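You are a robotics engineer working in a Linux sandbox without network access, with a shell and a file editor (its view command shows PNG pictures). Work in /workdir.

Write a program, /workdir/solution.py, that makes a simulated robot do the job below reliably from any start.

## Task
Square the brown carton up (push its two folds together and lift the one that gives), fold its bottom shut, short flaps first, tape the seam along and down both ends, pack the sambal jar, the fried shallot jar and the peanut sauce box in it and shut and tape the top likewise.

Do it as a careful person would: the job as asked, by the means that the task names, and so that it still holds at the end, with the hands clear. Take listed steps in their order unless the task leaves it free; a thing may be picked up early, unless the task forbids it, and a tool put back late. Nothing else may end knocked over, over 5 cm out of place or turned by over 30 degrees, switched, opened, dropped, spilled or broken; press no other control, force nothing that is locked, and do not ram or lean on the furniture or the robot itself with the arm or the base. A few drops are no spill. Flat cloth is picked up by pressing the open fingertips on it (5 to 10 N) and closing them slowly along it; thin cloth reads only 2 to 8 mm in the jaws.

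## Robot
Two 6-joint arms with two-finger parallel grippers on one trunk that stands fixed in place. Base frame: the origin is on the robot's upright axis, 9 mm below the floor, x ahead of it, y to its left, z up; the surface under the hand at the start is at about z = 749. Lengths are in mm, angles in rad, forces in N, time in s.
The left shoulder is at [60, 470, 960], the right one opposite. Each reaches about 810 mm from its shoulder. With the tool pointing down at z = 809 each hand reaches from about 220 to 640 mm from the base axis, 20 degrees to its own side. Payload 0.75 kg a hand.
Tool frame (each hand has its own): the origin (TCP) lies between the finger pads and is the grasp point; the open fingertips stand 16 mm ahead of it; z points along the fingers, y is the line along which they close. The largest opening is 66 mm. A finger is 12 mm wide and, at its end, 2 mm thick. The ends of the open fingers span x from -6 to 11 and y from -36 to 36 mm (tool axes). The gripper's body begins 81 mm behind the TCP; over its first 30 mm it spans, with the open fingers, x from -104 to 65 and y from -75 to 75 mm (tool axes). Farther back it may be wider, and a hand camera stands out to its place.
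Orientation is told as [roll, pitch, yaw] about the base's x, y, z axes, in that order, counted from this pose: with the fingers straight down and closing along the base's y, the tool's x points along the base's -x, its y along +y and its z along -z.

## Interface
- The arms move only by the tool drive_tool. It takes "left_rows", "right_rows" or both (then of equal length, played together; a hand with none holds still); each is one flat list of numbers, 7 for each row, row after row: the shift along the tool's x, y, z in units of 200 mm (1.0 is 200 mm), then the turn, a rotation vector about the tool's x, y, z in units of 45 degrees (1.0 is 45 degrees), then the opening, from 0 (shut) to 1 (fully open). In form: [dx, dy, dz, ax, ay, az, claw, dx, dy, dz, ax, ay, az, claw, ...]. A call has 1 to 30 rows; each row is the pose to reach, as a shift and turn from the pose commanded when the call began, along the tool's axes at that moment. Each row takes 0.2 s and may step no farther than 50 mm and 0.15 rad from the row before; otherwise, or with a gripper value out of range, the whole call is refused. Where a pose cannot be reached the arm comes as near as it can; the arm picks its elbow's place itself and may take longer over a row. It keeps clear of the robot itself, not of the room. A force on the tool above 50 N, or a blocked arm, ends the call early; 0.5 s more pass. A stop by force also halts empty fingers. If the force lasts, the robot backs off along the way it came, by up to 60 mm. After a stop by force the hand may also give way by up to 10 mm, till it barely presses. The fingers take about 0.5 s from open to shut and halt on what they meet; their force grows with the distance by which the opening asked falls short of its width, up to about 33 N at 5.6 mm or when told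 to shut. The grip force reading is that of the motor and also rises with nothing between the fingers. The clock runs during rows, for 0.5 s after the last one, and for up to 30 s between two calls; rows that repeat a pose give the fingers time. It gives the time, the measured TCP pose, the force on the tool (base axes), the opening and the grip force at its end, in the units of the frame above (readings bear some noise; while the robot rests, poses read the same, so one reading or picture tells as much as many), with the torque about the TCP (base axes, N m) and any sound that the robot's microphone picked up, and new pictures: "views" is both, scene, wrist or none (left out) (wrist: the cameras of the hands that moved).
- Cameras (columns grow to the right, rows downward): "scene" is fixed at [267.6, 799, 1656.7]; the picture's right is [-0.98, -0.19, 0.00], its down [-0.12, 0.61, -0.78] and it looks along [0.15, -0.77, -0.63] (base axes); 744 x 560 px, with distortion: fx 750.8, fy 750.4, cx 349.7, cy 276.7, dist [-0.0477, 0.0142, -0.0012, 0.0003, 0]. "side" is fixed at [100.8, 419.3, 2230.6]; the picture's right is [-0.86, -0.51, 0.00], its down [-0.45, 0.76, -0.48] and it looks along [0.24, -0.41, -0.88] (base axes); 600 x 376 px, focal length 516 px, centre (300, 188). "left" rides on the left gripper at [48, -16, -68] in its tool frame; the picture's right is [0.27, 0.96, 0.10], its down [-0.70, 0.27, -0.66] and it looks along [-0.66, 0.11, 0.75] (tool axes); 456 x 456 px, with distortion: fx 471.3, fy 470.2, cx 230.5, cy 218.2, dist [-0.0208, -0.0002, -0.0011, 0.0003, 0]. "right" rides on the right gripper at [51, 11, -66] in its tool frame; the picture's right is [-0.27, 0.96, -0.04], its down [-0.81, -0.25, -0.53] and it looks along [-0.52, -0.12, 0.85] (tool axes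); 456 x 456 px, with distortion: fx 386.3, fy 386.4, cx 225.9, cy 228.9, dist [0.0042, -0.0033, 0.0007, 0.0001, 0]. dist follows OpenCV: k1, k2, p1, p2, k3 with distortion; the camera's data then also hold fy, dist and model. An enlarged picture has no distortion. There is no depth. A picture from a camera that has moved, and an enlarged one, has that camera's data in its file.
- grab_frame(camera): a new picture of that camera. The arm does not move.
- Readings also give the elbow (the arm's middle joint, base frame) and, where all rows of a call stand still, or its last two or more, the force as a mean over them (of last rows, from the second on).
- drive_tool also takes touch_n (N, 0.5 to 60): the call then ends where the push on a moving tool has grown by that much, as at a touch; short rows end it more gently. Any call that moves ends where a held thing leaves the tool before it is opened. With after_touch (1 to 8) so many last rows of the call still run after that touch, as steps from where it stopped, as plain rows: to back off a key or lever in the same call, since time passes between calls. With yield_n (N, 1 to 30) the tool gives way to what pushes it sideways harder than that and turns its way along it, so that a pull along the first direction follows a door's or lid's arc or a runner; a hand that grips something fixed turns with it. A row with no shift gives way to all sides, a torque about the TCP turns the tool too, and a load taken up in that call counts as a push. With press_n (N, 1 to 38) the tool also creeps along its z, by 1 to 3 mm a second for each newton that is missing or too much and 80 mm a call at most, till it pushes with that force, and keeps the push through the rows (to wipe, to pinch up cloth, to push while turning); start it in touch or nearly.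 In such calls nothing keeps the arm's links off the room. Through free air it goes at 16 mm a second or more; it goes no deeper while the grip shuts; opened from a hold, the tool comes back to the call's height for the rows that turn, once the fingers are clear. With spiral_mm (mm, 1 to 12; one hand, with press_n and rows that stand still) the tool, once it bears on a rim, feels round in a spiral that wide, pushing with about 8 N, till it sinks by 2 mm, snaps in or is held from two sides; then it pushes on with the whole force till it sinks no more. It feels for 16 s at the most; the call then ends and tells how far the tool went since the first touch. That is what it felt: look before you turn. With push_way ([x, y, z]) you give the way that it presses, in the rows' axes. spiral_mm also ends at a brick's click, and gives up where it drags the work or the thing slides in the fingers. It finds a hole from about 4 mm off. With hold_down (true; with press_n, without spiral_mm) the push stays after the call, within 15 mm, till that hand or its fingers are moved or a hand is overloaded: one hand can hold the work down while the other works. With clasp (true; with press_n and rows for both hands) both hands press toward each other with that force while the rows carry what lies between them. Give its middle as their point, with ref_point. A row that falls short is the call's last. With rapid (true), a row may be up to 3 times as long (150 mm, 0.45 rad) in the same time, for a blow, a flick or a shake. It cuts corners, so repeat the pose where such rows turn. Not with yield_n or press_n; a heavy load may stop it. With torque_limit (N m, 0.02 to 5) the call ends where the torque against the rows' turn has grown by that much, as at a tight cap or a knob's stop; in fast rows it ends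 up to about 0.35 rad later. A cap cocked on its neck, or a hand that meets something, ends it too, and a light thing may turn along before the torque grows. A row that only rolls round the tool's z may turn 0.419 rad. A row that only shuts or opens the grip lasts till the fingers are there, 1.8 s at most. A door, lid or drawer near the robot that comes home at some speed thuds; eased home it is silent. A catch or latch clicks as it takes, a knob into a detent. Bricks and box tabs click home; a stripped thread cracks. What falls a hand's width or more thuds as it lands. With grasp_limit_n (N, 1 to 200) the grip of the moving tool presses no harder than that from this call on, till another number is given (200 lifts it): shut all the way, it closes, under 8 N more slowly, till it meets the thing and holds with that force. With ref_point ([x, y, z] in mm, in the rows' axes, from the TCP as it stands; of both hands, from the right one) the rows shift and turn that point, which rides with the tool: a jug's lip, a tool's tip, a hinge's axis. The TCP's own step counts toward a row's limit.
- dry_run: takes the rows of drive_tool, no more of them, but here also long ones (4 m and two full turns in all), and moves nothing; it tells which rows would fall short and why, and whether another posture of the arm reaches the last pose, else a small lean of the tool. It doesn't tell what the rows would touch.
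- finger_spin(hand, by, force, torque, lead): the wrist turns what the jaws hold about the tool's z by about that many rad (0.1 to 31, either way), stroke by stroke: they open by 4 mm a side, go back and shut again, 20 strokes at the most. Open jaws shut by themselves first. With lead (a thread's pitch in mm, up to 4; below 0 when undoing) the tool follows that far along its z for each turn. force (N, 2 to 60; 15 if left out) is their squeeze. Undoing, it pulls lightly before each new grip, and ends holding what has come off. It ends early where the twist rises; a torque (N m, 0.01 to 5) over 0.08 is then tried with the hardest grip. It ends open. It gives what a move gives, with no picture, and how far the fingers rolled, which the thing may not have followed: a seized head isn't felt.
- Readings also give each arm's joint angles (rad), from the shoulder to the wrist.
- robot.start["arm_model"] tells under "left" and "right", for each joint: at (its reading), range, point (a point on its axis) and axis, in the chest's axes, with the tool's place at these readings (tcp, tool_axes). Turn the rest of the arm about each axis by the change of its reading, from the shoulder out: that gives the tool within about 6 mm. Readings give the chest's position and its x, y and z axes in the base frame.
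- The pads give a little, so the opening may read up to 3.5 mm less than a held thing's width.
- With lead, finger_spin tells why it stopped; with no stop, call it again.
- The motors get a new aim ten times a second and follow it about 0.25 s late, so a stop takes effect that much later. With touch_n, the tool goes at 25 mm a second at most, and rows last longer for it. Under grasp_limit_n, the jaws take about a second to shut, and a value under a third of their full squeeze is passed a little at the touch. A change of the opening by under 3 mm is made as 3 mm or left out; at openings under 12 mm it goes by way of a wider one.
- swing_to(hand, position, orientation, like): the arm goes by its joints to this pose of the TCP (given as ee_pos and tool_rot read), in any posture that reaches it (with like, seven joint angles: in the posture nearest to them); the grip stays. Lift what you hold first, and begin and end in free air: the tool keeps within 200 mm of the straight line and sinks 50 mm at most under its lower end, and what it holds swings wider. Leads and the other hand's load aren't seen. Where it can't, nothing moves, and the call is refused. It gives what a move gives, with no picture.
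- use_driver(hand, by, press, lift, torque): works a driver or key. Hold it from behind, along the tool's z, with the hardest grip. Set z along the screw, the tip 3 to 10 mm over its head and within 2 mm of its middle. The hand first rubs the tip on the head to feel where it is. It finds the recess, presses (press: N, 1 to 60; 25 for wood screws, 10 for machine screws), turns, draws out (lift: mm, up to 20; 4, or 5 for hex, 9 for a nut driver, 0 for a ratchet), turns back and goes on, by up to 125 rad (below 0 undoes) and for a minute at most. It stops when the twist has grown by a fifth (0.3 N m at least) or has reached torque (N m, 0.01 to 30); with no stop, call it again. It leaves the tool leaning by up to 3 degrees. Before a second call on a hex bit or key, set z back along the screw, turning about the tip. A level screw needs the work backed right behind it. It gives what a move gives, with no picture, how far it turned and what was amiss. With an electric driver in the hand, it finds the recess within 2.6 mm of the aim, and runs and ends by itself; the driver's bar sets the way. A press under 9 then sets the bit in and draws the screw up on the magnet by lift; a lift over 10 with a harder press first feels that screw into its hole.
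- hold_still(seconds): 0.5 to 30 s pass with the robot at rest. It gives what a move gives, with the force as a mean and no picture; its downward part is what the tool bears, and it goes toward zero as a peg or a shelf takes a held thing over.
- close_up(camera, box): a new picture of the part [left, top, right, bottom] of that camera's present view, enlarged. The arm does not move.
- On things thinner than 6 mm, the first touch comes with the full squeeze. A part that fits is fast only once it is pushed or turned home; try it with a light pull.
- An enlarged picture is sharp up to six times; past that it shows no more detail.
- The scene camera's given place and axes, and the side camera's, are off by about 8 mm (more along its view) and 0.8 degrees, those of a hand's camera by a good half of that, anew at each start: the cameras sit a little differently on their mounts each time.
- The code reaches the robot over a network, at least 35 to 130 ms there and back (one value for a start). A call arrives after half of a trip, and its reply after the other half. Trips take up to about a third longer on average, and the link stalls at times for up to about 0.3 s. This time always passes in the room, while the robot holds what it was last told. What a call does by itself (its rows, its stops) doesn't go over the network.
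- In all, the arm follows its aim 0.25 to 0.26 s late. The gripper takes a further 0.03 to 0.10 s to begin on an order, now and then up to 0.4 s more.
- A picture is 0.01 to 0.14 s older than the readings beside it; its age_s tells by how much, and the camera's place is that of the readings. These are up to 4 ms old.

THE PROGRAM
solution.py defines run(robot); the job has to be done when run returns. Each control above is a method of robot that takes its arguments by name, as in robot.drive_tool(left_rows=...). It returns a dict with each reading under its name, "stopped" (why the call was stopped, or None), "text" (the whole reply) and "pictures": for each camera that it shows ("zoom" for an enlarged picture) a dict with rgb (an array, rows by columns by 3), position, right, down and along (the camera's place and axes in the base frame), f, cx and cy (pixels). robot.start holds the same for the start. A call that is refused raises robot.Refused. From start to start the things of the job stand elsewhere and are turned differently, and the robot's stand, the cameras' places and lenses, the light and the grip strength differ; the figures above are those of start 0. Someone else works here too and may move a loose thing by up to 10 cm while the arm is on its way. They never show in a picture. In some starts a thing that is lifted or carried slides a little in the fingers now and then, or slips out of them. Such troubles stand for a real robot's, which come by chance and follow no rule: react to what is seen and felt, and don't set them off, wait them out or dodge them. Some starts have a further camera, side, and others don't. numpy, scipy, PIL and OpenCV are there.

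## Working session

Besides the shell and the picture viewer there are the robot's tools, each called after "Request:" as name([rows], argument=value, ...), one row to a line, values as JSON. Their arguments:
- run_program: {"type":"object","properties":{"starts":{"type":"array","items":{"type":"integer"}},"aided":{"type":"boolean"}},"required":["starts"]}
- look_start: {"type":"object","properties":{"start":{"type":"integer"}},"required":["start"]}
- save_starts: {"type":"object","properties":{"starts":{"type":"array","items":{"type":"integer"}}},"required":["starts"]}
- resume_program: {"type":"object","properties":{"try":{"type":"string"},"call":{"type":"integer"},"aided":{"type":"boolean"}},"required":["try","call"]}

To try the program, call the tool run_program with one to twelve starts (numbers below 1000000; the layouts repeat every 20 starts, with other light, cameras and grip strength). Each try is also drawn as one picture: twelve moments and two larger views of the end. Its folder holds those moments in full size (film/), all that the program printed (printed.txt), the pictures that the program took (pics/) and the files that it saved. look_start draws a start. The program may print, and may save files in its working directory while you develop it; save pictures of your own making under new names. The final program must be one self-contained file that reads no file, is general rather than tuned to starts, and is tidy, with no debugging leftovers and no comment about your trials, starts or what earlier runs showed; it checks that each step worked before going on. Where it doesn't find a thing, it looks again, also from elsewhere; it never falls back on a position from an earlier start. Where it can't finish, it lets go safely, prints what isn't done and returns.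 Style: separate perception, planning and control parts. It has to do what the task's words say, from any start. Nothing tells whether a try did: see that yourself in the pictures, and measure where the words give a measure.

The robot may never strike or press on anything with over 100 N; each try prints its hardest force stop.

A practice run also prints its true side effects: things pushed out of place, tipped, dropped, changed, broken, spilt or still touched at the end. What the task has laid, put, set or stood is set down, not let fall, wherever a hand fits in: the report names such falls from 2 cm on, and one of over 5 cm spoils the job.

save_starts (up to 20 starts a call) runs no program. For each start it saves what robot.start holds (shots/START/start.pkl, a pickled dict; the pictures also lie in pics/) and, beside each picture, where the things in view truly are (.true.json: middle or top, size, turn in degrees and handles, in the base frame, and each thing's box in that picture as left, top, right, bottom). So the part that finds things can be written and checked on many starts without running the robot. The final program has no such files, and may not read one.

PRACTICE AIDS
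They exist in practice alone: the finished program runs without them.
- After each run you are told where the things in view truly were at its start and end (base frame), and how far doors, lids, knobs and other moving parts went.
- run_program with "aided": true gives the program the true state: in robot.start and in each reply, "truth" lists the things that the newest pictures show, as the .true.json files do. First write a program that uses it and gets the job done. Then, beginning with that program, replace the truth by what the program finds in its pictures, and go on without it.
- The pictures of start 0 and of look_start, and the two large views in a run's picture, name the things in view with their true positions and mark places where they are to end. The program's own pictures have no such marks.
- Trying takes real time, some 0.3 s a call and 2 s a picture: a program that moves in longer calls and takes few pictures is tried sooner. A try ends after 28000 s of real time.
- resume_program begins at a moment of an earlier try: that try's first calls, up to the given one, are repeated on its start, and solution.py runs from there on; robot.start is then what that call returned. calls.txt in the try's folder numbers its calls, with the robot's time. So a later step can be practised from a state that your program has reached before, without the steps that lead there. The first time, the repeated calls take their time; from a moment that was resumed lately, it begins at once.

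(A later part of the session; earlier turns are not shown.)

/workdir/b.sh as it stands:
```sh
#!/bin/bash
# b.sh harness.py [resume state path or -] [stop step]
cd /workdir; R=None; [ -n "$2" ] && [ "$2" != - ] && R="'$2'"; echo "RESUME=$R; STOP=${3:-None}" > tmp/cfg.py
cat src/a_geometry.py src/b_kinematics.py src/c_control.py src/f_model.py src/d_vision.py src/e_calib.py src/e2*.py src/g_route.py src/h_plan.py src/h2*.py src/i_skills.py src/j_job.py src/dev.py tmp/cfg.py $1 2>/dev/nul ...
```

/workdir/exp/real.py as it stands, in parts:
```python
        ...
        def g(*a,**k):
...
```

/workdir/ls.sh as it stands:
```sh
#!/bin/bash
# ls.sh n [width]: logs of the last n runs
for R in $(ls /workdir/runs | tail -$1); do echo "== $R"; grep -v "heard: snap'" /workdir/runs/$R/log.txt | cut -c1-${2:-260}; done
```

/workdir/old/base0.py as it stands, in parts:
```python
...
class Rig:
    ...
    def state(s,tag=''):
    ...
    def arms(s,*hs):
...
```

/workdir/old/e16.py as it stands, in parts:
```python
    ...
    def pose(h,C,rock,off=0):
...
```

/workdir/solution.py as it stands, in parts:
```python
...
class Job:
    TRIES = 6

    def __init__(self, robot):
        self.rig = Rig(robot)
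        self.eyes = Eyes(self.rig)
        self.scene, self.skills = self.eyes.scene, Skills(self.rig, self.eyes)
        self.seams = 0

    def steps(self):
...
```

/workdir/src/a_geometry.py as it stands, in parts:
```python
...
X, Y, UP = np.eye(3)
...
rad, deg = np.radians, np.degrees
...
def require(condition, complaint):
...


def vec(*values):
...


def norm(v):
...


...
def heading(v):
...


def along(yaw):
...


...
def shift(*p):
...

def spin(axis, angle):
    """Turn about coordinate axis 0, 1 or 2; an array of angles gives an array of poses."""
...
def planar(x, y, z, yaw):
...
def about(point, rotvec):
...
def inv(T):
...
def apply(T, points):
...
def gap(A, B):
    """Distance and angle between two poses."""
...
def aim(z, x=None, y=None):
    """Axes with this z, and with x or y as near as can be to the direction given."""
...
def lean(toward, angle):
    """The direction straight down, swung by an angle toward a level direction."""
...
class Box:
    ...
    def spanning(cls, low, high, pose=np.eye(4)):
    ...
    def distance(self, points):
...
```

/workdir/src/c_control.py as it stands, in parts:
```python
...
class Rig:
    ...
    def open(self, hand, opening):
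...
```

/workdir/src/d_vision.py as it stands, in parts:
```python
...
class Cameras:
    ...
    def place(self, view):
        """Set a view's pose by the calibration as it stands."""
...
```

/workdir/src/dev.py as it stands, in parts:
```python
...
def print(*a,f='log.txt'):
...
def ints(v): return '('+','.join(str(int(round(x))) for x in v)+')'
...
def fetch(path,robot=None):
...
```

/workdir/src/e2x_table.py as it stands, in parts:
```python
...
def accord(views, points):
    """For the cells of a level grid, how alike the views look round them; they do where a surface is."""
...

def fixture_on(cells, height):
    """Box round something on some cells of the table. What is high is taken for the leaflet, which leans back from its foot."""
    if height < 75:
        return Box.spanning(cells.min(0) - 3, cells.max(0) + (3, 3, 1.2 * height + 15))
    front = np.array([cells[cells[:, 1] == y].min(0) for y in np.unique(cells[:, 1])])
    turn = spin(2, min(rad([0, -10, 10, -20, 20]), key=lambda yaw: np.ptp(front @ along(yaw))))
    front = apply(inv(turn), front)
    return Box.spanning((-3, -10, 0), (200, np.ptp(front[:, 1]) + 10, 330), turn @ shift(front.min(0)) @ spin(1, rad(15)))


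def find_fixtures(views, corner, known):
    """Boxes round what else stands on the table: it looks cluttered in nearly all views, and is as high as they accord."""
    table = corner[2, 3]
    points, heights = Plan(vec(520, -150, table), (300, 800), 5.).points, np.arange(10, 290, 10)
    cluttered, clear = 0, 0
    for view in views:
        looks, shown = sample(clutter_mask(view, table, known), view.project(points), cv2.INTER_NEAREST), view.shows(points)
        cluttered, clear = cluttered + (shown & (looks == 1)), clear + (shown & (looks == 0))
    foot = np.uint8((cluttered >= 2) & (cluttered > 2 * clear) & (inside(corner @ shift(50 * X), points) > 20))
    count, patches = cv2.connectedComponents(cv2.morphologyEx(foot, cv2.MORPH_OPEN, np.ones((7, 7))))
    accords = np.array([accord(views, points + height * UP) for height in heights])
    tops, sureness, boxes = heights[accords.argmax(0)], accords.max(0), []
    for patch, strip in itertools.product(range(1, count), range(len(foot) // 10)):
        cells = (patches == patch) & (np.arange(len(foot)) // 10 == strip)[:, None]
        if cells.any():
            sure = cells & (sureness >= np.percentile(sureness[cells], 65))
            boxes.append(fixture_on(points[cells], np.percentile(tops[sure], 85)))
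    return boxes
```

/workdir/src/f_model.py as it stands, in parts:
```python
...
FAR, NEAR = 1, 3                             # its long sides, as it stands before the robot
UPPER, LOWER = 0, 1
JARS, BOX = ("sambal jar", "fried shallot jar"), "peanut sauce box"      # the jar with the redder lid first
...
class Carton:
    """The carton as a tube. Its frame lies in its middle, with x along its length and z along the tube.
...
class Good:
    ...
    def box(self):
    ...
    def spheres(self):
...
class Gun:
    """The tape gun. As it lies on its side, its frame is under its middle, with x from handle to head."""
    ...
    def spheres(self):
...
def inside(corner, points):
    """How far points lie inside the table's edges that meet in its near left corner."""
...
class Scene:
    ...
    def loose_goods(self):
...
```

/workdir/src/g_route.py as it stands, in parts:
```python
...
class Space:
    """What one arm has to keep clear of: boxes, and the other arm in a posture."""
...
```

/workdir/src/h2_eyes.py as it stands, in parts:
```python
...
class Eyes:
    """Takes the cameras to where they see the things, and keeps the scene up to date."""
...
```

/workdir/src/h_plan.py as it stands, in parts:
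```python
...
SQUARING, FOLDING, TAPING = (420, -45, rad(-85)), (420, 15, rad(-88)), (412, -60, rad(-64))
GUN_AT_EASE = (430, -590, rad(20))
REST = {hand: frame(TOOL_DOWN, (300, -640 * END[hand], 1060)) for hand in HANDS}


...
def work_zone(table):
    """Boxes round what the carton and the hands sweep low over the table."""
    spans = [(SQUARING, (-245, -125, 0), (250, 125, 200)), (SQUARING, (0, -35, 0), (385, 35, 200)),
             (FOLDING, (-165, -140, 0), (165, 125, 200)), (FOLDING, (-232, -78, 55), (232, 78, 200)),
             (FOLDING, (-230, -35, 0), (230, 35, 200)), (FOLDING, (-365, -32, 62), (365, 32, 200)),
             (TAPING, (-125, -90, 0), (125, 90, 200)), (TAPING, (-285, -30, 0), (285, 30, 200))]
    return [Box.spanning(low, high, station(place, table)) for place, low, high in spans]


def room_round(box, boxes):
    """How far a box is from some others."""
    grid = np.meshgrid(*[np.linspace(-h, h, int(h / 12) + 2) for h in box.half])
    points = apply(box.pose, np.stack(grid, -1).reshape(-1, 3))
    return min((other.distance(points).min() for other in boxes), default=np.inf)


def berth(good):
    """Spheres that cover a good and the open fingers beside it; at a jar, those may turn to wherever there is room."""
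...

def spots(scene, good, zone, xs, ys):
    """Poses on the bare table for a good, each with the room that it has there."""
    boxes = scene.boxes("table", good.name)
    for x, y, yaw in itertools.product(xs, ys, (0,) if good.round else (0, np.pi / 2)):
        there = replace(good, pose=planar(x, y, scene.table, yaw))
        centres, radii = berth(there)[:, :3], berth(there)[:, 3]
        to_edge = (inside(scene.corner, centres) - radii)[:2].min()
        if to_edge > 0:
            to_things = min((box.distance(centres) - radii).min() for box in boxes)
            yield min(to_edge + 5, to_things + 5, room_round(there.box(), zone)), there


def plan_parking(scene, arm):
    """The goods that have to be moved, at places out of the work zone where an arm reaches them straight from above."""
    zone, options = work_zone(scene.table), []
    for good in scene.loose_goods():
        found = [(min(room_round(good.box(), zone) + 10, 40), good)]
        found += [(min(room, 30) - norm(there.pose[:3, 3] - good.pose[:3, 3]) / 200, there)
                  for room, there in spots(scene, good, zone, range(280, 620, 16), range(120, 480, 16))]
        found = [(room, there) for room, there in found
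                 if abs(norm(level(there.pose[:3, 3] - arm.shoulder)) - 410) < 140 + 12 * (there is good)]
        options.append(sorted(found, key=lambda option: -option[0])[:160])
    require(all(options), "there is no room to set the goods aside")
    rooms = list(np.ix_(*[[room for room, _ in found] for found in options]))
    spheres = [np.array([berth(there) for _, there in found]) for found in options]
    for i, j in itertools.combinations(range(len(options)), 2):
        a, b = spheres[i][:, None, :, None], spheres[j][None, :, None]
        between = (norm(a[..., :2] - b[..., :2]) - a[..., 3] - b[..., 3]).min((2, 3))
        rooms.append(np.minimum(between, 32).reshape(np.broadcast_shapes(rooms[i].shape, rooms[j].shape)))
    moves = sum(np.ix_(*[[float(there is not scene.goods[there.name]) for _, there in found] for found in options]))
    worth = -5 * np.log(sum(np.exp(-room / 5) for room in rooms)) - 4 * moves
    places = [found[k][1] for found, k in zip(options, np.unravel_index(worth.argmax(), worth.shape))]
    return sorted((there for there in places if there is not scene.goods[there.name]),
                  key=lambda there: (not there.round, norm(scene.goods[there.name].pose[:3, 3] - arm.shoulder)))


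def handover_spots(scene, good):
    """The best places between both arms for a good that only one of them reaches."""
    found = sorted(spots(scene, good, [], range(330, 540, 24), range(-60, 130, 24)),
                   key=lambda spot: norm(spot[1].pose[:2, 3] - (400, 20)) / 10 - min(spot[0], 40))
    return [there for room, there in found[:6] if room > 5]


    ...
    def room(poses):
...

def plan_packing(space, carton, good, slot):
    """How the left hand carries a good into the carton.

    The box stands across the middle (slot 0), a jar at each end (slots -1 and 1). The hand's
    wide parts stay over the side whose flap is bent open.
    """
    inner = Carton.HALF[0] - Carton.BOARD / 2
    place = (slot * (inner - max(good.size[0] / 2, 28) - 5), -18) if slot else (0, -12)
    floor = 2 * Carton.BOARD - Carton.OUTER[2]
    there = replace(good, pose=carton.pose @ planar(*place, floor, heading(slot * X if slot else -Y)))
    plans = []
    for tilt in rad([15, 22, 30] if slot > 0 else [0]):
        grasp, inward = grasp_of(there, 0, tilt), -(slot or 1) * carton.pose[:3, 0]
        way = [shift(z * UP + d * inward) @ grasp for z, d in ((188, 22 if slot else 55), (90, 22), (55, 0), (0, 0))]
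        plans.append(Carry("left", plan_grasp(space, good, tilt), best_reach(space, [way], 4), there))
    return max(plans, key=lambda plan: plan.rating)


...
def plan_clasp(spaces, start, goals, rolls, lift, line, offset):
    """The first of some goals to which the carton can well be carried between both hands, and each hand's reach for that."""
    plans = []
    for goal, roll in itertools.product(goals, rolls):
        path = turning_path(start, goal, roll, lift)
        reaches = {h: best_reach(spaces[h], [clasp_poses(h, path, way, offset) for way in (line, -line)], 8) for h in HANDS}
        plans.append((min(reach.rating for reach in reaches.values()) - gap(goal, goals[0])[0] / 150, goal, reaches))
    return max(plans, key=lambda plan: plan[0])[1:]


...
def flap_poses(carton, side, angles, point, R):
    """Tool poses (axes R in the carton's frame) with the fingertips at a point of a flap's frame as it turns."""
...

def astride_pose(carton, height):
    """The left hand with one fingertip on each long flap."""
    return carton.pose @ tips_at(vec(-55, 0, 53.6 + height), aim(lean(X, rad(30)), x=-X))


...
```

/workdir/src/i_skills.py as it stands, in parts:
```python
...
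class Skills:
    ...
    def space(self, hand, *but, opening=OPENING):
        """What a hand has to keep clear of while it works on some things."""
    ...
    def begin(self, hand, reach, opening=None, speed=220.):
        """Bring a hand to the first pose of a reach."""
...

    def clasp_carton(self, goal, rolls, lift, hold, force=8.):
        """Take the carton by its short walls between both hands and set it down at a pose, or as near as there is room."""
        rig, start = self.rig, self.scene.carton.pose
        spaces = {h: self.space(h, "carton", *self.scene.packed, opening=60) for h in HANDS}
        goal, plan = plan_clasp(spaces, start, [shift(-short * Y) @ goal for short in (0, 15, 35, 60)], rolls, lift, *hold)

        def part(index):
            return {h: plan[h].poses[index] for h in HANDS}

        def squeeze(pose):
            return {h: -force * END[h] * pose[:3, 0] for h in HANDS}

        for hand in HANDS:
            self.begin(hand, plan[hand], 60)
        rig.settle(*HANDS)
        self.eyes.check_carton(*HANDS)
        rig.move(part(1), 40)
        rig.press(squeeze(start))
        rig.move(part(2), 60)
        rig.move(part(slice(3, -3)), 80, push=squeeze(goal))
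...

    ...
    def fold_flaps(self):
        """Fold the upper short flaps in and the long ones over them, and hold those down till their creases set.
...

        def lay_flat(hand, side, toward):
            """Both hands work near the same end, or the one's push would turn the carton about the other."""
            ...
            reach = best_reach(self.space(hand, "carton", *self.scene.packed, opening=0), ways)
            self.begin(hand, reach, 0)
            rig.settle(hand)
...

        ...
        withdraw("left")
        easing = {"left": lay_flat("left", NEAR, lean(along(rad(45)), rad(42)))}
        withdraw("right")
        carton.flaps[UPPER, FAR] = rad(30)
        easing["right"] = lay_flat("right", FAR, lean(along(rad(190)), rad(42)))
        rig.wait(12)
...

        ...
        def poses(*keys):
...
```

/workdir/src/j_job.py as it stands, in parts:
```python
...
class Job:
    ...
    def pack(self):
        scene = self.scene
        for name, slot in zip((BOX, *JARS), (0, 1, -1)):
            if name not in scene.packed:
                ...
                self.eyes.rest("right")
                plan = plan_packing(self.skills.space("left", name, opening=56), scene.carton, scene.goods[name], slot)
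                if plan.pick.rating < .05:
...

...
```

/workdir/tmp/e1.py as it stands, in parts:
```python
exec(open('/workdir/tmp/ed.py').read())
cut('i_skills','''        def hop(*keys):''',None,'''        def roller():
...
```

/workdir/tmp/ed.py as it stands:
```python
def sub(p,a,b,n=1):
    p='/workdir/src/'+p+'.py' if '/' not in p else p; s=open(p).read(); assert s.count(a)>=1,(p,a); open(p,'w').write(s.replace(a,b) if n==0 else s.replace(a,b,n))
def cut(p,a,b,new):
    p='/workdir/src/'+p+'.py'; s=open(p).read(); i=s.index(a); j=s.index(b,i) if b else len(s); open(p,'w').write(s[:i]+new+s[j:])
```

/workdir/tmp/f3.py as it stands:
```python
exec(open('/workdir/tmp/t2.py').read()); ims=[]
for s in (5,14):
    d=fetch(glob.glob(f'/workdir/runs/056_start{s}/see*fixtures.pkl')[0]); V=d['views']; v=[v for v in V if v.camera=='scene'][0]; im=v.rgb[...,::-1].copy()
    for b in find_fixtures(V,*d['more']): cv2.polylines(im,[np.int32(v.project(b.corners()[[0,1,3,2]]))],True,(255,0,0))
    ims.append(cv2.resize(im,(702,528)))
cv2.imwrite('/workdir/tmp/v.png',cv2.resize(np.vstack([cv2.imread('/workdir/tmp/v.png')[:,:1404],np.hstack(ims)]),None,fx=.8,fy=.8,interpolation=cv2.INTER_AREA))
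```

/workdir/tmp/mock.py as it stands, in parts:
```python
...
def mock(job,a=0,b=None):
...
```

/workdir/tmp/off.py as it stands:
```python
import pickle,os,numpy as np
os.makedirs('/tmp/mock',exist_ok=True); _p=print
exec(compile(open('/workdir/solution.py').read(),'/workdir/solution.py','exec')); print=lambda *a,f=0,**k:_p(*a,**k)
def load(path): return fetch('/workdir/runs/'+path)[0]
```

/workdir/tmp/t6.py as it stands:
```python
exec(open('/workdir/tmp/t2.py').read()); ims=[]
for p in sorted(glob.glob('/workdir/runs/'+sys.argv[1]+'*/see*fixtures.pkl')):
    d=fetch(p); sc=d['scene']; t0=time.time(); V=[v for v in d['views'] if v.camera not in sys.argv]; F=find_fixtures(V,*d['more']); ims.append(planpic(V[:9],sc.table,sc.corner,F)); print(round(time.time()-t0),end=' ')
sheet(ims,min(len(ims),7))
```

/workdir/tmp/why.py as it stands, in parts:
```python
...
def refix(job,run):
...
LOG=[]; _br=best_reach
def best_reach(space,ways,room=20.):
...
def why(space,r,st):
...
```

View /workdir/tmp/v.png

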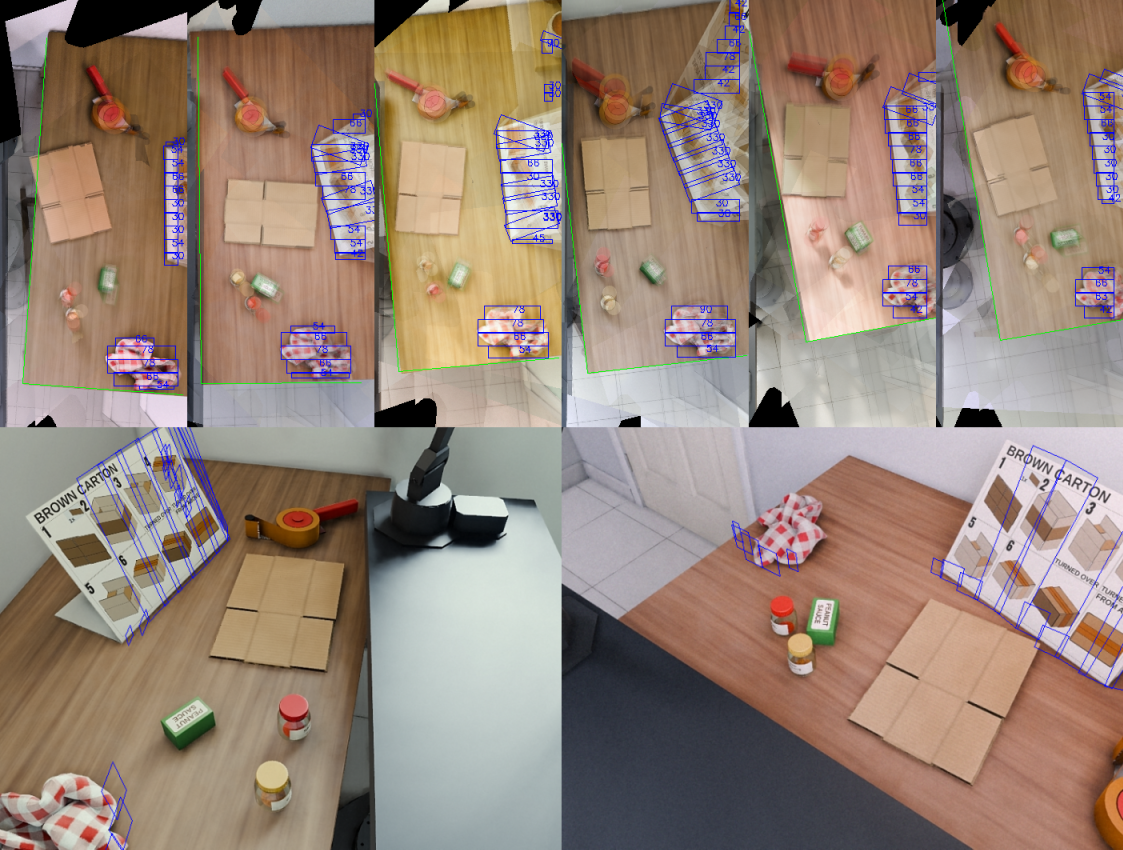

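```bash
cd /workdir && cat > tmp/e.py <<'EOF'
exec(open('/workdir/tmp/ed.py').read())
cut('e2x_table','    accords = np.array',None,'''    tops = heights[np.argmax([accord(views, points + height * UP) for height in heights], 0)]
    strips, boxes = np.indices(foot.shape)[0] // 10, []
    for patch in (patches == label for label in range(1, count)):
        boxes += board_on(points[patch]) or [heap_on(points[cells], tops[cells])
                                             for cells in (patch & (strips == strip) for strip in np.unique(strips[patch]))]
    return boxes
''')
cut('e2x_table','def fixture_on(','def find_fixtures(','''def heap_on(cells, heights):
    return Box.spanning(cells.min(0) - 3, cells.max(0) + (3, 3, 1.2 * np.percentile(heights, 80) + 15))


def board_on(cells):
    """A list with a box round the leaflet, which leans back, if some cells of the table begin at its long straight foot."""
    front = np.array([cells[cells[:, 1] == y].min(0) for y in np.unique(cells[:, 1])])

    def foot(yaw):
        turned = apply(spin(2, -yaw), front)
        return turned[np.abs(turned[:, 0] - np.percentile(turned[:, 0], 20)) < 7]

    yaw = max(rad(np.arange(-25, 31)), key=lambda yaw: len(foot(yaw)) - np.ptp(np.append(foot(yaw)[:, 0], [])) / 100 if len(foot(yaw)) else 0)
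    if len(foot(yaw)) < 45:
        return []
    base = spin(2, yaw) @ shift(foot(yaw).min(0)) @ spin(1, rad(15))
    return [Box.spanning((0, -15, 0), (200, np.ptp(foot(yaw)[:, 1]) + 15, 330), base)]


''')
sub('e2x_table','key=lambda yaw: len(foot(yaw)) - np.ptp(np.append(foot(yaw)[:, 0], [])) / 100 if len(foot(yaw)) else 0)','key=lambda yaw: len(foot(yaw, 4)))')
sub('e2x_table','def foot(yaw):','def foot(yaw, within=12):')
sub('e2x_table','20)) < 7]','20)) < within]')
sub('e2x_table','shift(foot(yaw).min(0)) @','shift(foot(yaw)[:, 0].mean(), *foot(yaw)[:, 1:].min(0)) @')
sub('i_skills','''    def clasp_carton(self, goal, rolls, lift, hold, force=8.):
        """Take the carton by its short walls between both hands and set it down at a pose, or as near as there is room."""''','''    def clasp_carton(self, goal, rolls, lift, hold, force=8.):
        """Take the carton by its short walls between both hands and set it down at a pose, or as near as there is room."""''')
sub('h_plan','plans.append((min(reach.rating for reach in reaches.values()) - gap(goal, goals[0])[0] / 150, goal, reaches))','''plans.append((min(reach.rating for reach in reaches.values()), goal, reaches))
        if roll == rolls[-1] and max(plan[0] for plan in plans) > .15:
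            break''')
EOF
python3 tmp/e.py; ./b.sh exp/real.py; python3 tmp/t6.py 056; python3 tmp/f3.py;  python3 -c "
import cv2; im=cv2.imread('/workdir/tmp/v.png'); cv2.imwrite('/workdir/tmp/v.png',cv2.resize(im,None,fx=.75,fy=.75,interpolation=cv2.INTER_AREA))"; time python3 tmp/why.py 2 056_start2/state60.pkl 056_start5/state61.pkl 056_start8/state60.pkl $(cd runs; ls 056_start{1,9,14}/state[56]?.pkl) | cut -c1-250
```

```text
3 3 3 3 3 3 056_start2/state60.pkl ok [('samb', '(404,-53)', -88), ('frie', '(400,81)', 92), ('pean', '(408,15)', -178)]
056_start5/state61.pkl ok [('samb', '(404,-53)', -88), ('frie', '(400,81)', 92), ('pean', '(408,15)', -178)]
056_start8/state60.pkl FAIL stand it upright Trouble('the left hand cannot reach its work') [('turn_upright', 2673), ('clasp_carton', 2313), ('begin', 2160), ('require', 28)] [('samb', '(392,264)', 0), ('frie', '(472,280)', 0), ('pean', '(552,248)', 
['turn_upright', 'clasp_carton', 'plan_clasp'] left no posture (350,68,864) (415,110,865)
['turn_upright', 'clasp_carton', 'plan_clasp'] right 0.35 leeway 0.15 clear 10 at 1/35 sphere (511,-287,776) 18.0 tool (-98,-11,-113) box (825,-150,374) (675,1050,374) 10
056_start1/state58.pkl ok [('samb', '(404,-53)', -88), ('frie', '(400,81)', 92), ('pean', '(408,15)', -178)]
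056_start14/state60.pkl ok [('samb', '(404,-53)', -88), ('frie', '(400,81)', 92), ('pean', '(408,15)', -178)]
056_start9/state59.pkl ok [('samb', '(404,-68)', -88), ('frie', '(400,66)', 92), ('pean', '(408,0)', -178)]
real	1m54.962s
user	1m54.038s
sys	0m0.513s
```

View /workdir/tmp/v.png

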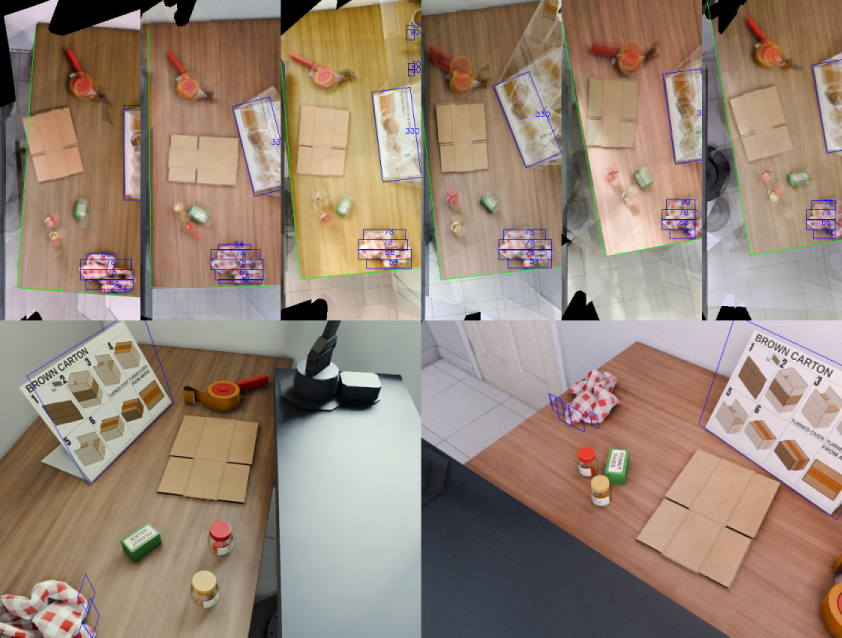

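```bash
cd /workdir && python3 tmp/why.py 16 056_start8/state60.pkl | grep "left [-0-9]" | cut -c48-250; cat > tmp/f4.py <<'EOF'
exec(open('/workdir/tmp/t2.py').read())
for r in ('056_start8/state60','056_start9/state59','056_start5/state61'):
    j=load(r+'.pkl'); print(ints(j.scene.corner[:3,3]),deg(heading(j.scene.corner[:,0])),[(ints(g.pose[:2,3]),ints(g.size)) for g in j.scene.goods.values()])
EOF
python3 tmp/f4.py; sed -n '/def parts/,/def spheres/p' src/b_kinematics.py; ls shots; python3 - <<'EOF'
import json,glob
for s in range(20):
    T={}
    for f in glob.glob(f'/workdir/shots/{s}/pics/*.true.json'):
        d=json.load(open(f)); 
        for t in (d if isinstance(d,list) else d.get('things',d.get('truth',[]))): T[t['name']]=t
    print(s,[(n[:4],*map(int,t['centre'][:2])) for n,t in T.items() if 'jar' in n or 'box' in n or n=='brown carton'])
EOF
```

```text
left -3.23 leeway 0.24 clear -26 at 32/35 sphere (415,287,827) 31.0 tool (11,4,-140) box (392,264,785) (27,27,37) -26
left -3.00 leeway 0.29 clear -34 at 30/35 sphere (400,253,785) 19.0 tool (-78,11,-122) box (392,264,785) (27,27,37) -34
left -3.22 leeway 0.24 clear -26 at 32/35 sphere (415,252,827) 31.0 tool (11,5,-140) box (392,264,785) (27,27,37) -26
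left -2.45 leeway 0.24 clear -20 at 32/35 sphere (415,227,827) 31.0 tool (11,5,-140) box (392,264,785) (27,27,37) -20
(366,333,748) -10.5 [('(394,-72)', '(53,53,74)'), ('(474,31)', '(53,53,75)'), ('(550,-53)', '(87,51,39)')]
(391,328,739) -9.5 [('(464,-76)', '(51,51,75)'), ('(500,18)', '(51,51,75)'), ('(623,-60)', '(87,51,36)')]
(248,451,732) -6.5 [('(300,53)', '(56,56,72)'), ('(321,185)', '(56,56,72)'), ('(483,70)', '(78,46,41)')]
    def parts(self, opening):
        """The arm's convex parts, each as its link and its spheres."""
        parts = [(1, beads((0, 0, 0, 55), (0, 0, 300, 40), 7)),
                 (2, beads((-30, 0, 0, 55), (50, 0, 0, 52), 3)),
                 (2, beads((80, 0, 0, 32), (300, 0, 0, 30), 9)),
                 (4, beads((25, 0, 5, 28), (60, 0, 12, 31), 3)),
                 (5, beads((-12, 0, -140, 30), (-12, 0, -115, 30), 2)),
                 (5, np.r_[beads((-50, 0, -125, 14), (-62, 0, -125, 14), 2),
                           *[beads((-78, y, -122, 19), (-98, y, -113, 18), 2) for y in (-11, 11)]]),
                 (5, np.r_[*[beads((x, -64, -86, 14), (x, 64, -86, 14), 11) for x in (-8, 8)]]),
                 (5, beads((22, 0, -88, 10), (*(self.camera_place + [3, 0, -11]), 15), 3))]
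        for side in (-1, 1):
            y = side * opening / 2
            parts.append((5, np.r_[*[np.r_[beads((4 * e, y + 1.5 * side, 14, 2), (13 * e, y + 14 * side, -36, 9), 9),
                                           beads((18 * e, y + 16 * side, -50, 10), (10 * e, y + 16 * side, -66, 10), 2)]
                                     for e in (-1, 1)]]))
        return parts

    def spheres(self, q, opening, held=None):
0
1
10
11
12
13
14
15
16
17
18
19
2
3
4
5
6
7
8
9
0 [('brow', 470, -225), ('samb', 459, 84), ('frie', 437, -6), ('pean', 567, 11)]
1 [('brow', 431, -157), ('samb', 399, 157), ('frie', 419, 230), ('pean', 544, 101)]
2 [('brow', 350, -175), ('samb', 372, 133), ('frie', 344, 40), ('pean', 462, 79)]
3 [('brow', 388, 18), ('samb', 327, 201), ('frie', 276, 249), ('pean', 472, 241)]
4 [('brow', 438, -217), ('samb', 454, 25), ('frie', 457, 158), ('pean', 579, 29)]
5 [('brow', 361, -191), ('samb', 304, 53), ('frie', 327, 185), ('pean', 487, 70)]
6 [('brow', 421, -303), ('samb', 389, 61), ('frie', 373, -49), ('pean', 512, -50)]
7 [('brow', 512, -233), ('samb', 480, 160), ('frie', 423, 6), ('pean', 560, 37)]
8 [('brow', 393, -310), ('samb', 392, -70), ('frie', 473, 34), ('pean', 548, -51)]
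9 [('samb', 460, -77), ('frie', 497, 16), ('pean', 620, -63)]
10 [('brow', 448, -195), ('samb', 406, -7), ('frie', 386, 179), ('pean', 515, 17)]
11 [('brow', 401, -71), ('samb', 391, 219), ('frie', 372, 146), ('pean', 507, 186)]
12 [('samb', 313, -93), ('frie', 337, 57), ('pean', 454, -33)]
13 [('brow', 448, -126), ('samb', 492, 226), ('frie', 443, 150), ('pean', 613, 175)]
14 [('brow', 390, -155), ('samb', 391, 184), ('frie', 335, 94), ('pean', 435, 120)]
15 [('samb', 359, 69), ('frie', 355, 146), ('pean', 479, 29)]
16 [('samb', 294, 131), ('frie', 309, 214), ('pean', 433, 152)]
17 [('brow', 378, -187), ('samb', 343, 73), ('frie', 319, -8), ('pean', 469, 96)]
18 [('brow', 474, -151), ('samb', 422, 71), ('frie', 420, 194), ('pean', 507, 73)]
19 [('samb', 417, 41), ('frie', 451, 157), ('pean', 528, 61)]
```

```bash
cd /workdir && sed -n '/^class Box/,$p' src/a_geometry.py
```

```text
class Box:
    pose: np.ndarray
    half: np.ndarray

    @classmethod
    def spanning(cls, low, high, pose=np.eye(4)):
        low, high = np.asarray(low, float), np.asarray(high, float)
        return cls(pose @ shift((low + high) / 2), np.abs(high - low) / 2)

    def corners(self):
        return apply(self.pose, CORNERS * self.half)

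    def distance(self, points):
        out = np.abs((points - self.pose[:3, 3]) @ self.pose[:3, :3]) - self.half
        return norm(np.maximum(out, 0)) + np.minimum(out.max(-1), 0)

    def hides(self, points, eye):
        start = (points - self.pose[:3, 3]) @ self.pose[:3, :3]
        way = (eye - points) @ self.pose[:3, :3] + 1e-9
        a, b = (-self.half - start) / way, (self.half - start) / way
        return np.maximum(np.minimum(a, b).max(-1), 0) < np.minimum(np.maximum(a, b).min(-1), 1)


def beads(a, b, count):
    """A row of spheres (x, y, z, radius) from one to another."""
    return np.linspace(a, b, count)
```

```bash
cd /workdir && cat > tmp/e.py <<'EOF'
exec(open('/workdir/tmp/ed.py').read())
cut('h_plan','def spots(','    require(all(options)','''def out_of_zone(good, zone):
    """How far a good stands aside from those boxes of the work zone that reach down to it."""
    return min((box.distance(vec(x, y, box.pose[2, 3])) - radius + 5 for x, y, _, radius in good.spheres() for box in zone
                if box.pose[2, 3] - box.half[2] < good.pose[2, 3] + good.size[2] + 8), default=np.inf)


def spots(scene, good, zone, places):
    """Poses on the bare table for a good, each with the room that it has there."""
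    boxes = scene.boxes("table", good.name)
    for (x, y), yaw in itertools.product(places, (0,) if good.round else (0, np.pi / 2)):
        there = replace(good, pose=planar(x, y, scene.table, heading(scene.corner[:, 0]) + yaw))
        centres, radii = np.hsplit(berth(there), [3])
        to_edge = inside(scene.corner, centres[:2]).min() - good.size[1] / 2
        if to_edge > 3:
            to_things = min((box.distance(centres) - radii[:, 0]).min() for box in boxes)
            yield min(to_edge + 3, to_things + 5, out_of_zone(there, zone)), there


def plan_parking(scene, arm):
    """The goods that have to be moved, at places out of the work zone where an arm reaches them straight from above."""
    zone, options = work_zone(scene.table), []

    def in_reach(place, slack=0):
        return abs(norm(place[:2] - arm.shoulder[:2]) - 410) < 140 + slack

    for good in scene.loose_goods():
        places = filter(in_reach, itertools.product(range(280, 620, 12), range(120, 480, 12)))
        found = [(min(room, 30) - norm(there.pose[:3, 3] - good.pose[:3, 3]) / 200, there)
                 for room, there in spots(scene, good, zone, places)]
        if in_reach(good.pose[:, 3], 12):
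            found.append((min(out_of_zone(good, zone) + 10, 40), good))
        found.sort(key=lambda option: -option[0])
        options.append(found[:100] + found[100:400:5])
''')
sub('h_plan','spots(scene, good, [], range(330, 540, 24), range(-60, 130, 24))','spots(scene, good, [], itertools.product(range(330, 540, 24), range(-60, 130, 24)))')
sub('h_plan','return min((other.distance(points).min() for other in boxes), default=np.inf)','return min(other.distance(points).min() for other in boxes)')
sub('h_plan','(FOLDING, (-230, -35, 0), (230, 35, 200))','(FOLDING, (-220, -35, 0), (220, 35, 200))')
sub('h_plan','np.minimum(between, 32)','np.minimum(between + 3, 32)')
EOF
python3 tmp/e.py; ./b.sh exp/real.py; cat > tmp/f4.py <<'EOF'
import sys; sys.argv=sys.argv[:1]; exec(open('/workdir/tmp/why.py').read())
for r in ('056_start8/state60','056_start9/state59','056_start5/state61','056_start2/state60','056_start1/state58','056_start14/state60'):
    j=load(r+'.pkl'); refix(j,r.split('/')[0]); t0=time.time(); P=plan_parking(j.scene,j.rig.arms['left']); Z=work_zone(j.scene.table)
    print([(g.name[:4],ints(g.pose[:2,3]),round(deg(heading(g.pose[:,0]))),round(out_of_zone(g,Z)),round(inside(j.scene.corner,g.spheres()[:,:3]).min()-g.size[1]/2)) for g in P],round(time.time()-t0))
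EOF
python3 tmp/f4.py
```

```text
[('frie', '(508,276)', -10, 6, 4), ('samb', '(556,240)', -10, 18, 31), ('pean', '(412,276)', -10, 11, 7)] 0
[('frie', '(520,240)', -10, 4, 40), ('samb', '(568,264)', -10, 45, 8), ('pean', '(436,276)', -10, 12, 4)] 0
[('frie', '(316,384)', -6, 31, 31), ('samb', '(292,288)', -6, 33, 34), ('pean', '(460,288)', -6, 31, 115)] 1
[('samb', '(316,348)', -5, 35, 56), ('frie', '(280,264)', -5, 32, 27), ('pean', '(448,300)', -5, 41, 101)] 1
[('frie', '(496,396)', 4, 34, 86), ('samb', '(316,300)', 4, 33, 42), ('pean', '(520,264)', 4, 31, 222)] 1
[('samb', '(316,372)', 0, 34, 90), ('frie', '(280,264)', 0, 32, 55), ('pean', '(412,312)', 0, 50, 150)] 1
```

```bash
cd /workdir && cat > tmp/e.py <<'EOF'
exec(open('/workdir/tmp/ed.py').read())
cut('h_plan','def plan_parking(','        found = [(min(room, 30)','''def plan_parking(scene, arm):
    """The goods that have to be moved, at places out of the work zone from where an arm can pack them."""
    zone, options = work_zone(scene.table), []

    def in_reach(place, slack=0):
        return 270 - slack < norm(place[:2] - arm.shoulder[:2]) < (590 if SLOTS[good.name] > 0 else 548) + slack

    for good in scene.loose_goods():
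        places = filter(in_reach, itertools.product(range(280, 660, 12), range(120, 480, 12)))
''')
sub('h_plan','if to_edge > 3:','if to_edge > 0:')
sub('h_plan','yield min(to_edge + 3,','yield min(to_edge + 5,')
sub('h_plan','GUN_AT_EASE = (430, -590, rad(20))\n','GUN_AT_EASE = (430, -590, rad(20))\nSLOTS = {BOX: 0, JARS[0]: 1, JARS[1]: -1}    # along the carton, in the order of packing\n')
sub('h_plan','def plan_packing(space, carton, good, slot):','def plan_packing(space, carton, good):')
sub('h_plan','''The box stands across the middle (slot 0), a jar at each end (slots -1 and 1). The hand's
    wide parts stay over the side whose flap is bent open.''','''The box stands across the middle and a jar at each end; to reach the right end, the hand
    leans. Its wide parts stay over the side whose flap is bent open.''')
sub('h_plan','    inner = Carton.HALF[0] - Carton.BOARD / 2\n','    slot, inner = SLOTS[good.name], Carton.HALF[0] - Carton.BOARD / 2\n')
sub('j_job','for name, slot in zip((BOX, *JARS), (0, 1, -1)):','for name in SLOTS:')
sub('j_job','scene.goods[name], slot)','scene.goods[name])')
EOF
python3 tmp/e.py; ./b.sh exp/real.py; python3 tmp/f4.py | head -2;  time python3 tmp/why.py 2 056_start2/state60.pkl 056_start5/state61.pkl 056_start8/state60.pkl $(cd runs; ls 056_start{1,9,14}/state[56]?.pkl) | cut -c1-250
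```

```text
[('frie', '(532,264)', -10, 18, 12), ('samb', '(592,216)', -10, 35, 48), ('pean', '(424,288)', -10, 22, 9)] 0
[('frie', '(556,264)', -10, 38, 10), ('samb', '(580,192)', -10, 16, 77), ('pean', '(448,276)', -10, 18, 16)] 0
056_start2/state60.pkl ok [('samb', '(404,-53)', -88), ('frie', '(400,81)', 92), ('pean', '(408,15)', -178)]
056_start5/state61.pkl ok [('samb', '(404,-53)', -88), ('frie', '(400,81)', 92), ('pean', '(408,15)', -178)]
056_start8/state60.pkl ok [('samb', '(404,-53)', -88), ('frie', '(400,81)', 92), ('pean', '(408,15)', -178)]
056_start1/state58.pkl ok [('samb', '(404,-53)', -88), ('frie', '(400,81)', 92), ('pean', '(408,15)', -178)]
056_start14/state60.pkl ok [('samb', '(404,-53)', -88), ('frie', '(400,81)', 92), ('pean', '(408,15)', -178)]
056_start9/state59.pkl ok [('samb', '(404,-53)', -88), ('frie', '(400,81)', 92), ('pean', '(408,15)', -178)]
real	1m54.188s
user	1m54.075s
sys	0m0.241s
```

```bash
cd /workdir && ./b.sh exp/real.py 060_start1/state258.pkl && sed -i 's/TRIES = 6/TRIES = 3/' solution.py
```

```text
(no output)
```

Request:
resume_program(try="060_start1", call=258, aided=true)

```text
start 1: the program ran to its end; ended at 1306 s after 400 calls; force stops 0; side effects: none; picture: runs/061_start1/film.png
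truly, at the start (base frame, mm): brown carton middle [431.0, -157.0, 732.0], turned -104.0 degrees; sambal jar middle [399.0, 157.0, 767.0], turned -88.0 degrees; brown carton inside top [390.0, -147.0, 804.0], turned -104.0 degrees; fried shallot jar middle [419.0, 230.0, 767.0], turned -68.0 degrees; peanut sauce box middle [544.0, 101.0, 750.0], turned 100.0 degrees; brown carton left bottom flap middle [361.0, -109.0, 738.0], turned to 0.0 degrees (shut 90.0, open 0.0); brown carton front bottom flap middle [350.0, -137.0, 732.0], turned to 0.0 degrees (shut 90.0, open 0.0); brown carton left wall middle [438.0, -128.0, 738.0], turned to 2.0 degrees (shut 90.0, open 0.0); brown carton back bottom flap middle [317.0, -273.0, 741.0], turned to 0.0 degrees (shut 90.0, open 0.0); brown carton back wall middle [398.0, -293.0, 741.0], turned to 178.0 degrees (shut 90.0, open 0.0); brown carton right bottom flap middle [314.0, -304.0, 735.0], turned to -0.0 degrees (shut 90.0, open 0.0); brown carton left top flap middle [516.0, -146.0, 738.0], turned to 0.0 degrees (shut 90.0, open 0.0); brown carton front top flap middle [513.0, -177.0, 732.0], turned to 0.0 degrees (shut 90.0, open 0.0); brown carton right wall middle [391.0, -322.0, 735.0], turned to 2.0 degrees (shut 90.0, open 0.0); brown carton back top flap middle [480.0, -313.0, 741.0], turned to 0.0 degrees (shut 90.0, open 0.0); brown carton right top flap middle [469.0, -341.0, 735.0], turned to -0.0 degrees (shut 90.0, open 0.0)
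truly, at the end (base frame, mm): brown carton middle [475.0, -9.0, 780.0], turned -96.0 degrees; sambal jar middle [380.0, -73.0, 774.0], turned 156.0 degrees; brown carton inside top [404.0, -1.0, 738.0], turned -96.0 degrees; fried shallot jar middle [396.0, 62.0, 774.0], turned 82.0 degrees; peanut sauce box middle [394.0, -3.0, 754.0], turned -6.0 degrees; brown carton left top flap middle [411.0, 65.0, 828.0], turned to 84.0 degrees (shut 90.0, open 0.0); brown carton back top flap middle [302.0, 9.0, 847.0], turned to -59.6 degrees (shut 90.0, open 0.0); brown carton left wall middle [415.0, 100.0, 780.0], turned to 89.7 degrees (shut 90.0, open 0.0); brown carton front top flap middle [459.0, -7.0, 860.0], turned to 27.9 degrees (shut 90.0, open 0.0); brown carton back wall middle [332.0, 6.0, 780.0], turned to 90.3 degrees (shut 90.0, open 0.0); red tape gun middle [536.0, -547.0, 759.0], turned 59.0 degrees; brown carton left bottom flap middle [411.0, 65.0, 736.0], turned to 89.7 degrees (shut 90.0, open 0.0); brown carton right top flap middle [397.0, -67.0, 829.0], turned to 83.3 degrees (shut 90.0, open 0.0); brown carton back bottom flap middle [368.0, 2.0, 732.0], turned to 90.0 degrees (shut 90.0, open 0.0); brown carton front bottom flap middle [440.0, -5.0, 732.0], turned to 90.0 degrees (shut 90.0, open 0.0); brown carton right wall middle [393.0, -102.0, 780.0], turned to 89.7 degrees (shut 90.0, open 0.0)
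truly, parts that move: brown carton left bottom flap turns from 90 (shut) to 0 (open) degrees: 0 at the start, 0 to 99.1 on the way, 89.7 at the end; brown carton front bottom flap turns from 90 (shut) to 0 (open) degrees: 0 at the start, 0 to 90.4 on the way, 90 at the end; brown carton left wall turns from 90 (shut) to 0 (open) degrees: 2 at the start, 2 to 90.2 on the way, 89.7 at the end; brown carton back bottom flap turns from 90 (shut) to 0 (open) degrees: 0 at the start, 0 to 90.3 on the way, 90 at the end; brown carton back wall turns from 90 (shut) to 0 (open) degrees: 178 at the start, 89.8 to 178 on the way, 90.3 at the end; brown carton right bottom flap turns from 90 (shut) to 0 (open) degrees: -0 at the start, -0 to 98.8 on the way, 89.7 at the end; brown carton left top flap turns from 90 (shut) to 0 (open) degrees: 0 at the start, 0 to 99.4 on the way, 84 at the end; brown carton front top flap turns from 90 (shut) to 0 (open) degrees: 0 at the start, -0.9 to 56 on the way, 27.9 at the end
```

```bash
cd /workdir && ./ls.sh 1
```

```text
== 061_start1
258-376 tape 288s C(413,-59,849) y-63 t0 s0 f(90,90,90,90)  rips 17 snaps 1
376-400 turn_upright 76s C(420,18,780) y-88 t0 s0 f(0,1,0,0)  
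400-431 open_up 81s C(419,18,780) y-88 t0 s0 f(0,0,0,-60)  
431-531 pack 240s C(419,18,780) y-88 t0 s0 f(0,0,0,-60) samb(405,-55,774)t0 shal(402,80,774)t0 sauc(409,14,754)t0 tape(536,-547,759)t0 
  @549 [('fold_flaps', 2406), ('lay_flat', 2379), ('begin', 2172)] C(417,18,780) y-88 t0 s0 f(94,51,87,-60)
Trying to fold its top shut: the left hand cannot reach its work
  @607 [('fold_flaps', 2406), ('lay_flat', 2379), ('begin', 2172)] C(419,17,780) y-88 t0 s0 f(97,56,87,-60)
Trying to fold its top shut: the left hand cannot reach its work
  @642 [('fold_flaps', 2406), ('lay_flat', 2379), ('begin', 2172)] C(413,11,780) y-92 t0 s0 f(97,55,87,-60)
Trying to fold its top shut: the left hand cannot reach its work
531-656 fold its top shut FAILED Trouble('3 tries to fold its top shut failed') [('require', 28)] C(404,-1,780) y-96 t0 s0 f(83,28,84,-60)
```

```bash
cd /workdir && ./b.sh exp/real.py; python3 tmp/why.py 1 061_start1/state531.pkl | cut -c1-250; cat > tmp/f5.py <<'EOF'
import sys; sys.argv=sys.argv[:1]; exec(open('/workdir/tmp/why.py').read())
j=load('061_start1/state531.pkl'); carton=j.scene.carton; print(deg(carton.flaps[0])); sp=j.skills.space('left','carton',*j.scene.packed,opening=0)
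for hd in (30,45,60,75):
  for tilt in (30,42,55):
    row=[]
    for first in rad([-45,-60,-70]):
      offset=50; toward=lean(along(rad(hd)),rad(tilt)); side=NEAR
      angles = np.linspace(first, np.pi / 2, int((np.pi / 2 - first) / .3) + 2); clear = 26 + 30 * max(0, -np.sin(first)); ways=[]
      for R in (aim(toward, x=-UP), aim(toward, x=UP)):
        near = flap_poses(carton, side, [first], (clear, offset, 58), R)[0]
        ways.append([near @ shift(-45 * UP), near, *flap_poses(carton, side, angles, (6, offset, 53), R)])
      row.append(best_reach(sp,ways).rating)
    print(hd,tilt,np.round(row,2).tolist(),ints(apply(near,16*UP)))
EOF
python3 tmp/f5.py
```

```text
061_start1/state531.pkl FAIL fold its top shut Trouble('the left hand cannot reach its work') [('fold', 2670), ('fold_flaps', 2406), ('lay_flat', 2379), ('begin', 2172), ('require', 28)] [('samb', '(405,-57)', -88), ('frie', '(402,77)', 92), ('pean',
['fold', 'fold_flaps', 'lay_flat'] left -0.09 leeway 0.19 clear -3 at 2/17 sphere (188,26,849) 15.0 tool (55,-10,-83) box (-109,0,419) (291,700,419) -3
[  0.2  -0.3   1.6 -60.2]
30 30 [1.0, 1.0, 0.98] (276,-40,798)
30 42 [0.32, 0.23, 0.2] (276,-40,798)
30 55 [-inf, -inf, -inf] (276,-40,798)
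45 30 [1.0, 1.0, 0.44] (276,-40,798)
45 42 [0.77, -0.09, -0.22] (276,-40,798)
45 55 [-0.16, -0.56, -0.83] (276,-40,798)
60 30 [1.0, 0.97, 0.22] (276,-40,798)
60 42 [1.0, -0.13, -0.66] (276,-40,798)
60 55 [-0.18, -1.0, -1.08] (276,-40,798)
75 30 [1.0, 0.97, 0.22] (276,-40,798)
75 42 [1.0, -0.13, -0.66] (276,-40,798)
75 55 [-0.18, -1.01, -1.16] (276,-40,798)
```

```bash
cd /workdir && cat > tmp/e.py <<'EOF'
exec(open('/workdir/tmp/ed.py').read())
cut('i_skills','        def lay_flat(','            self.begin(hand, reach, 0)','''        def lay_flat(hand, side):
            angles, reach = plan_laying(Space(rig, hand, self.scene.boxes("carton", *self.scene.packed), opening=0), carton, side)
''')
sub('i_skills','lay_flat("left", NEAR, lean(along(rad(45)), rad(42)))','lay_flat("left", NEAR)')
sub('i_skills','lay_flat("right", FAR, lean(along(rad(190)), rad(42)))','lay_flat("right", FAR)')
sub('h_plan','def astride_pose(','''def plan_laying(space, carton, side):
    """A long flap's angles as a shut hand lays it flat, and that hand's reach: two poses to come near, those, and three to ease off.

    Both hands work near the right end, or the one's push would turn the carton about the other.
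    """
    first, offset = carton.flaps[UPPER, side], 50 if side == NEAR else -50
    angles = np.linspace(first, np.pi / 2, int((np.pi / 2 - first) / .3) + 2)
    leans = [(45, 42), (35, 42), (40, 35), (35, 28)] if side == NEAR else [(190, 42), (200, 50), (190, 58)]
    ways = []
    for (toward, tilt), x in itertools.product(rad(leans), (-UP, UP)):
        R = aim(lean(along(toward), tilt), x=x)
        near = flap_poses(carton, side, [first], (26 + 20 * max(0, -np.sin(first)), offset, 58), R)[0]
        ways.append([near @ shift(-45 * UP), near, *flap_poses(carton, side, angles, (6, offset, 53), R),
                     *flap_poses(carton, side, rad([75, 60, 45]), (8, offset, 53), R)])
    return angles, best_reach(space, ways, 10)


def astride_pose(''')
EOF
python3 tmp/e.py; ./b.sh exp/real.py; cat > tmp/f5.py <<'EOF'
import sys; sys.argv=sys.argv[:1]; exec(open('/workdir/tmp/why.py').read())
rs=np.random.default_rng(0)
for k in range(12):
    j=fetch('/workdir/runs/'+('061_start1/state531.pkl' if k%3 else '056_start1/state199.pkl'),R())[0]; c=j.scene.carton; d=rs.uniform(-1,1,4)*(k>1)
    c.pose=shift(17*d[0],17*d[1],0)@c.pose@spin(2,rad(8*d[2])); c.flaps[0,3]+=rad(10*d[3]); LOG.clear()
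    try: j.skills.fold_flaps(); m='ok'
    except Trouble as e: m=str(e)
    print(ints(d*(17,17,8,10)),m,[(round(r.rating,2),round(deg(heading((inv(c.pose)@r.poses[0])[:,2]))),round(deg(np.arccos(-r.poses[0][2,2]))),int(np.sign(r.poses[0][2,0]))) for s,r,st in LOG[2:]],[round(r.rating,1) for s,r,st in LOG[:2]])
    if m!='ok': why(*LOG[-1])
EOF
python3 tmp/f5.py | sed 's/np.float64//g'
```

```text
(0,0,0,0) ok [(1, 45, 42, -1), (1, -170, 42, 1)] [1, 1]
(0,0,0,0) ok [(1, 40, 35, -1), (1, -170, 42, 1)] [1, 1]
(1,15,5,-10) ok [(1, 40, 35, -1), ((0.96), -170, 58, -1)] [1, 1]
(12,-16,4,-6) ok [(1, 45, 42, -1), (1, -170, 42, 1)] [1, 1]
(12,1,-3,-2) ok [(1, 35, 28, -1), (1, -160, 50, 1)] [1, 1]
(-16,-13,3,3) ok [(1, 40, 35, -1), (1, -170, 42, 1)] [1, 1]
(4,-4,8,10) ok [(1, 45, 42, -1), (1, -170, 58, -1)] [1, 1]
(6,5,3,-2) ok [(1, 40, 35, -1), (1, -170, 42, 1)] [1, 1]
(-12,8,0,-4) ok [(1, 40, 35, -1), (1, -170, 42, 1)] [1, 1]
(0,13,7,-3) ok [(1, 45, 42, -1), (1, -170, 58, -1)] [1, 1]
(2,-6,2,-3) ok [(1, 40, 35, -1), (1, -170, 42, 1)] [1, 1]
(-4,13,-4,2) ok [(1, 35, 28, -1), (1, -160, 50, 1)] [1, 1]
```

```bash
cd /workdir && cat > tmp/noisy.py <<'EOF'
"""python3 tmp/noisy.py count RUN/state.pkl... : mock with things found a little off"""
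import sys; A=sys.argv[1:]; sys.argv=sys.argv[:1]; exec(open('/workdir/tmp/why.py').read())
rs=np.random.default_rng()
def jig(p,d,a): return shift(*rs.uniform(-d,d,2),0)@about(p[:3,3],rad(rs.uniform(-a,a))*UP)@p
def fc(s): s.scene.carton.pose=jig(s.scene.carton.pose,9,3.5)
def fg(s): s.scene.gun=Gun(jig(s.scene.gun.pose,10,7))
Eyes.find_carton=fc; Eyes.find_gun=fg
for k in range(int(A[0])):
  for path in A[1:]:
    job,i,n,T=fetch('/workdir/runs/'+path,R())
    if path<'057': refix(job,path.split('/')[0])
    LOG.clear(); m=mock(job,i); print(path,m,flush=True)
    if m!='ok':
        for x in LOG[-2:]: why(*x)
EOF
./b.sh exp/real.py
```

```text
(no output)
```

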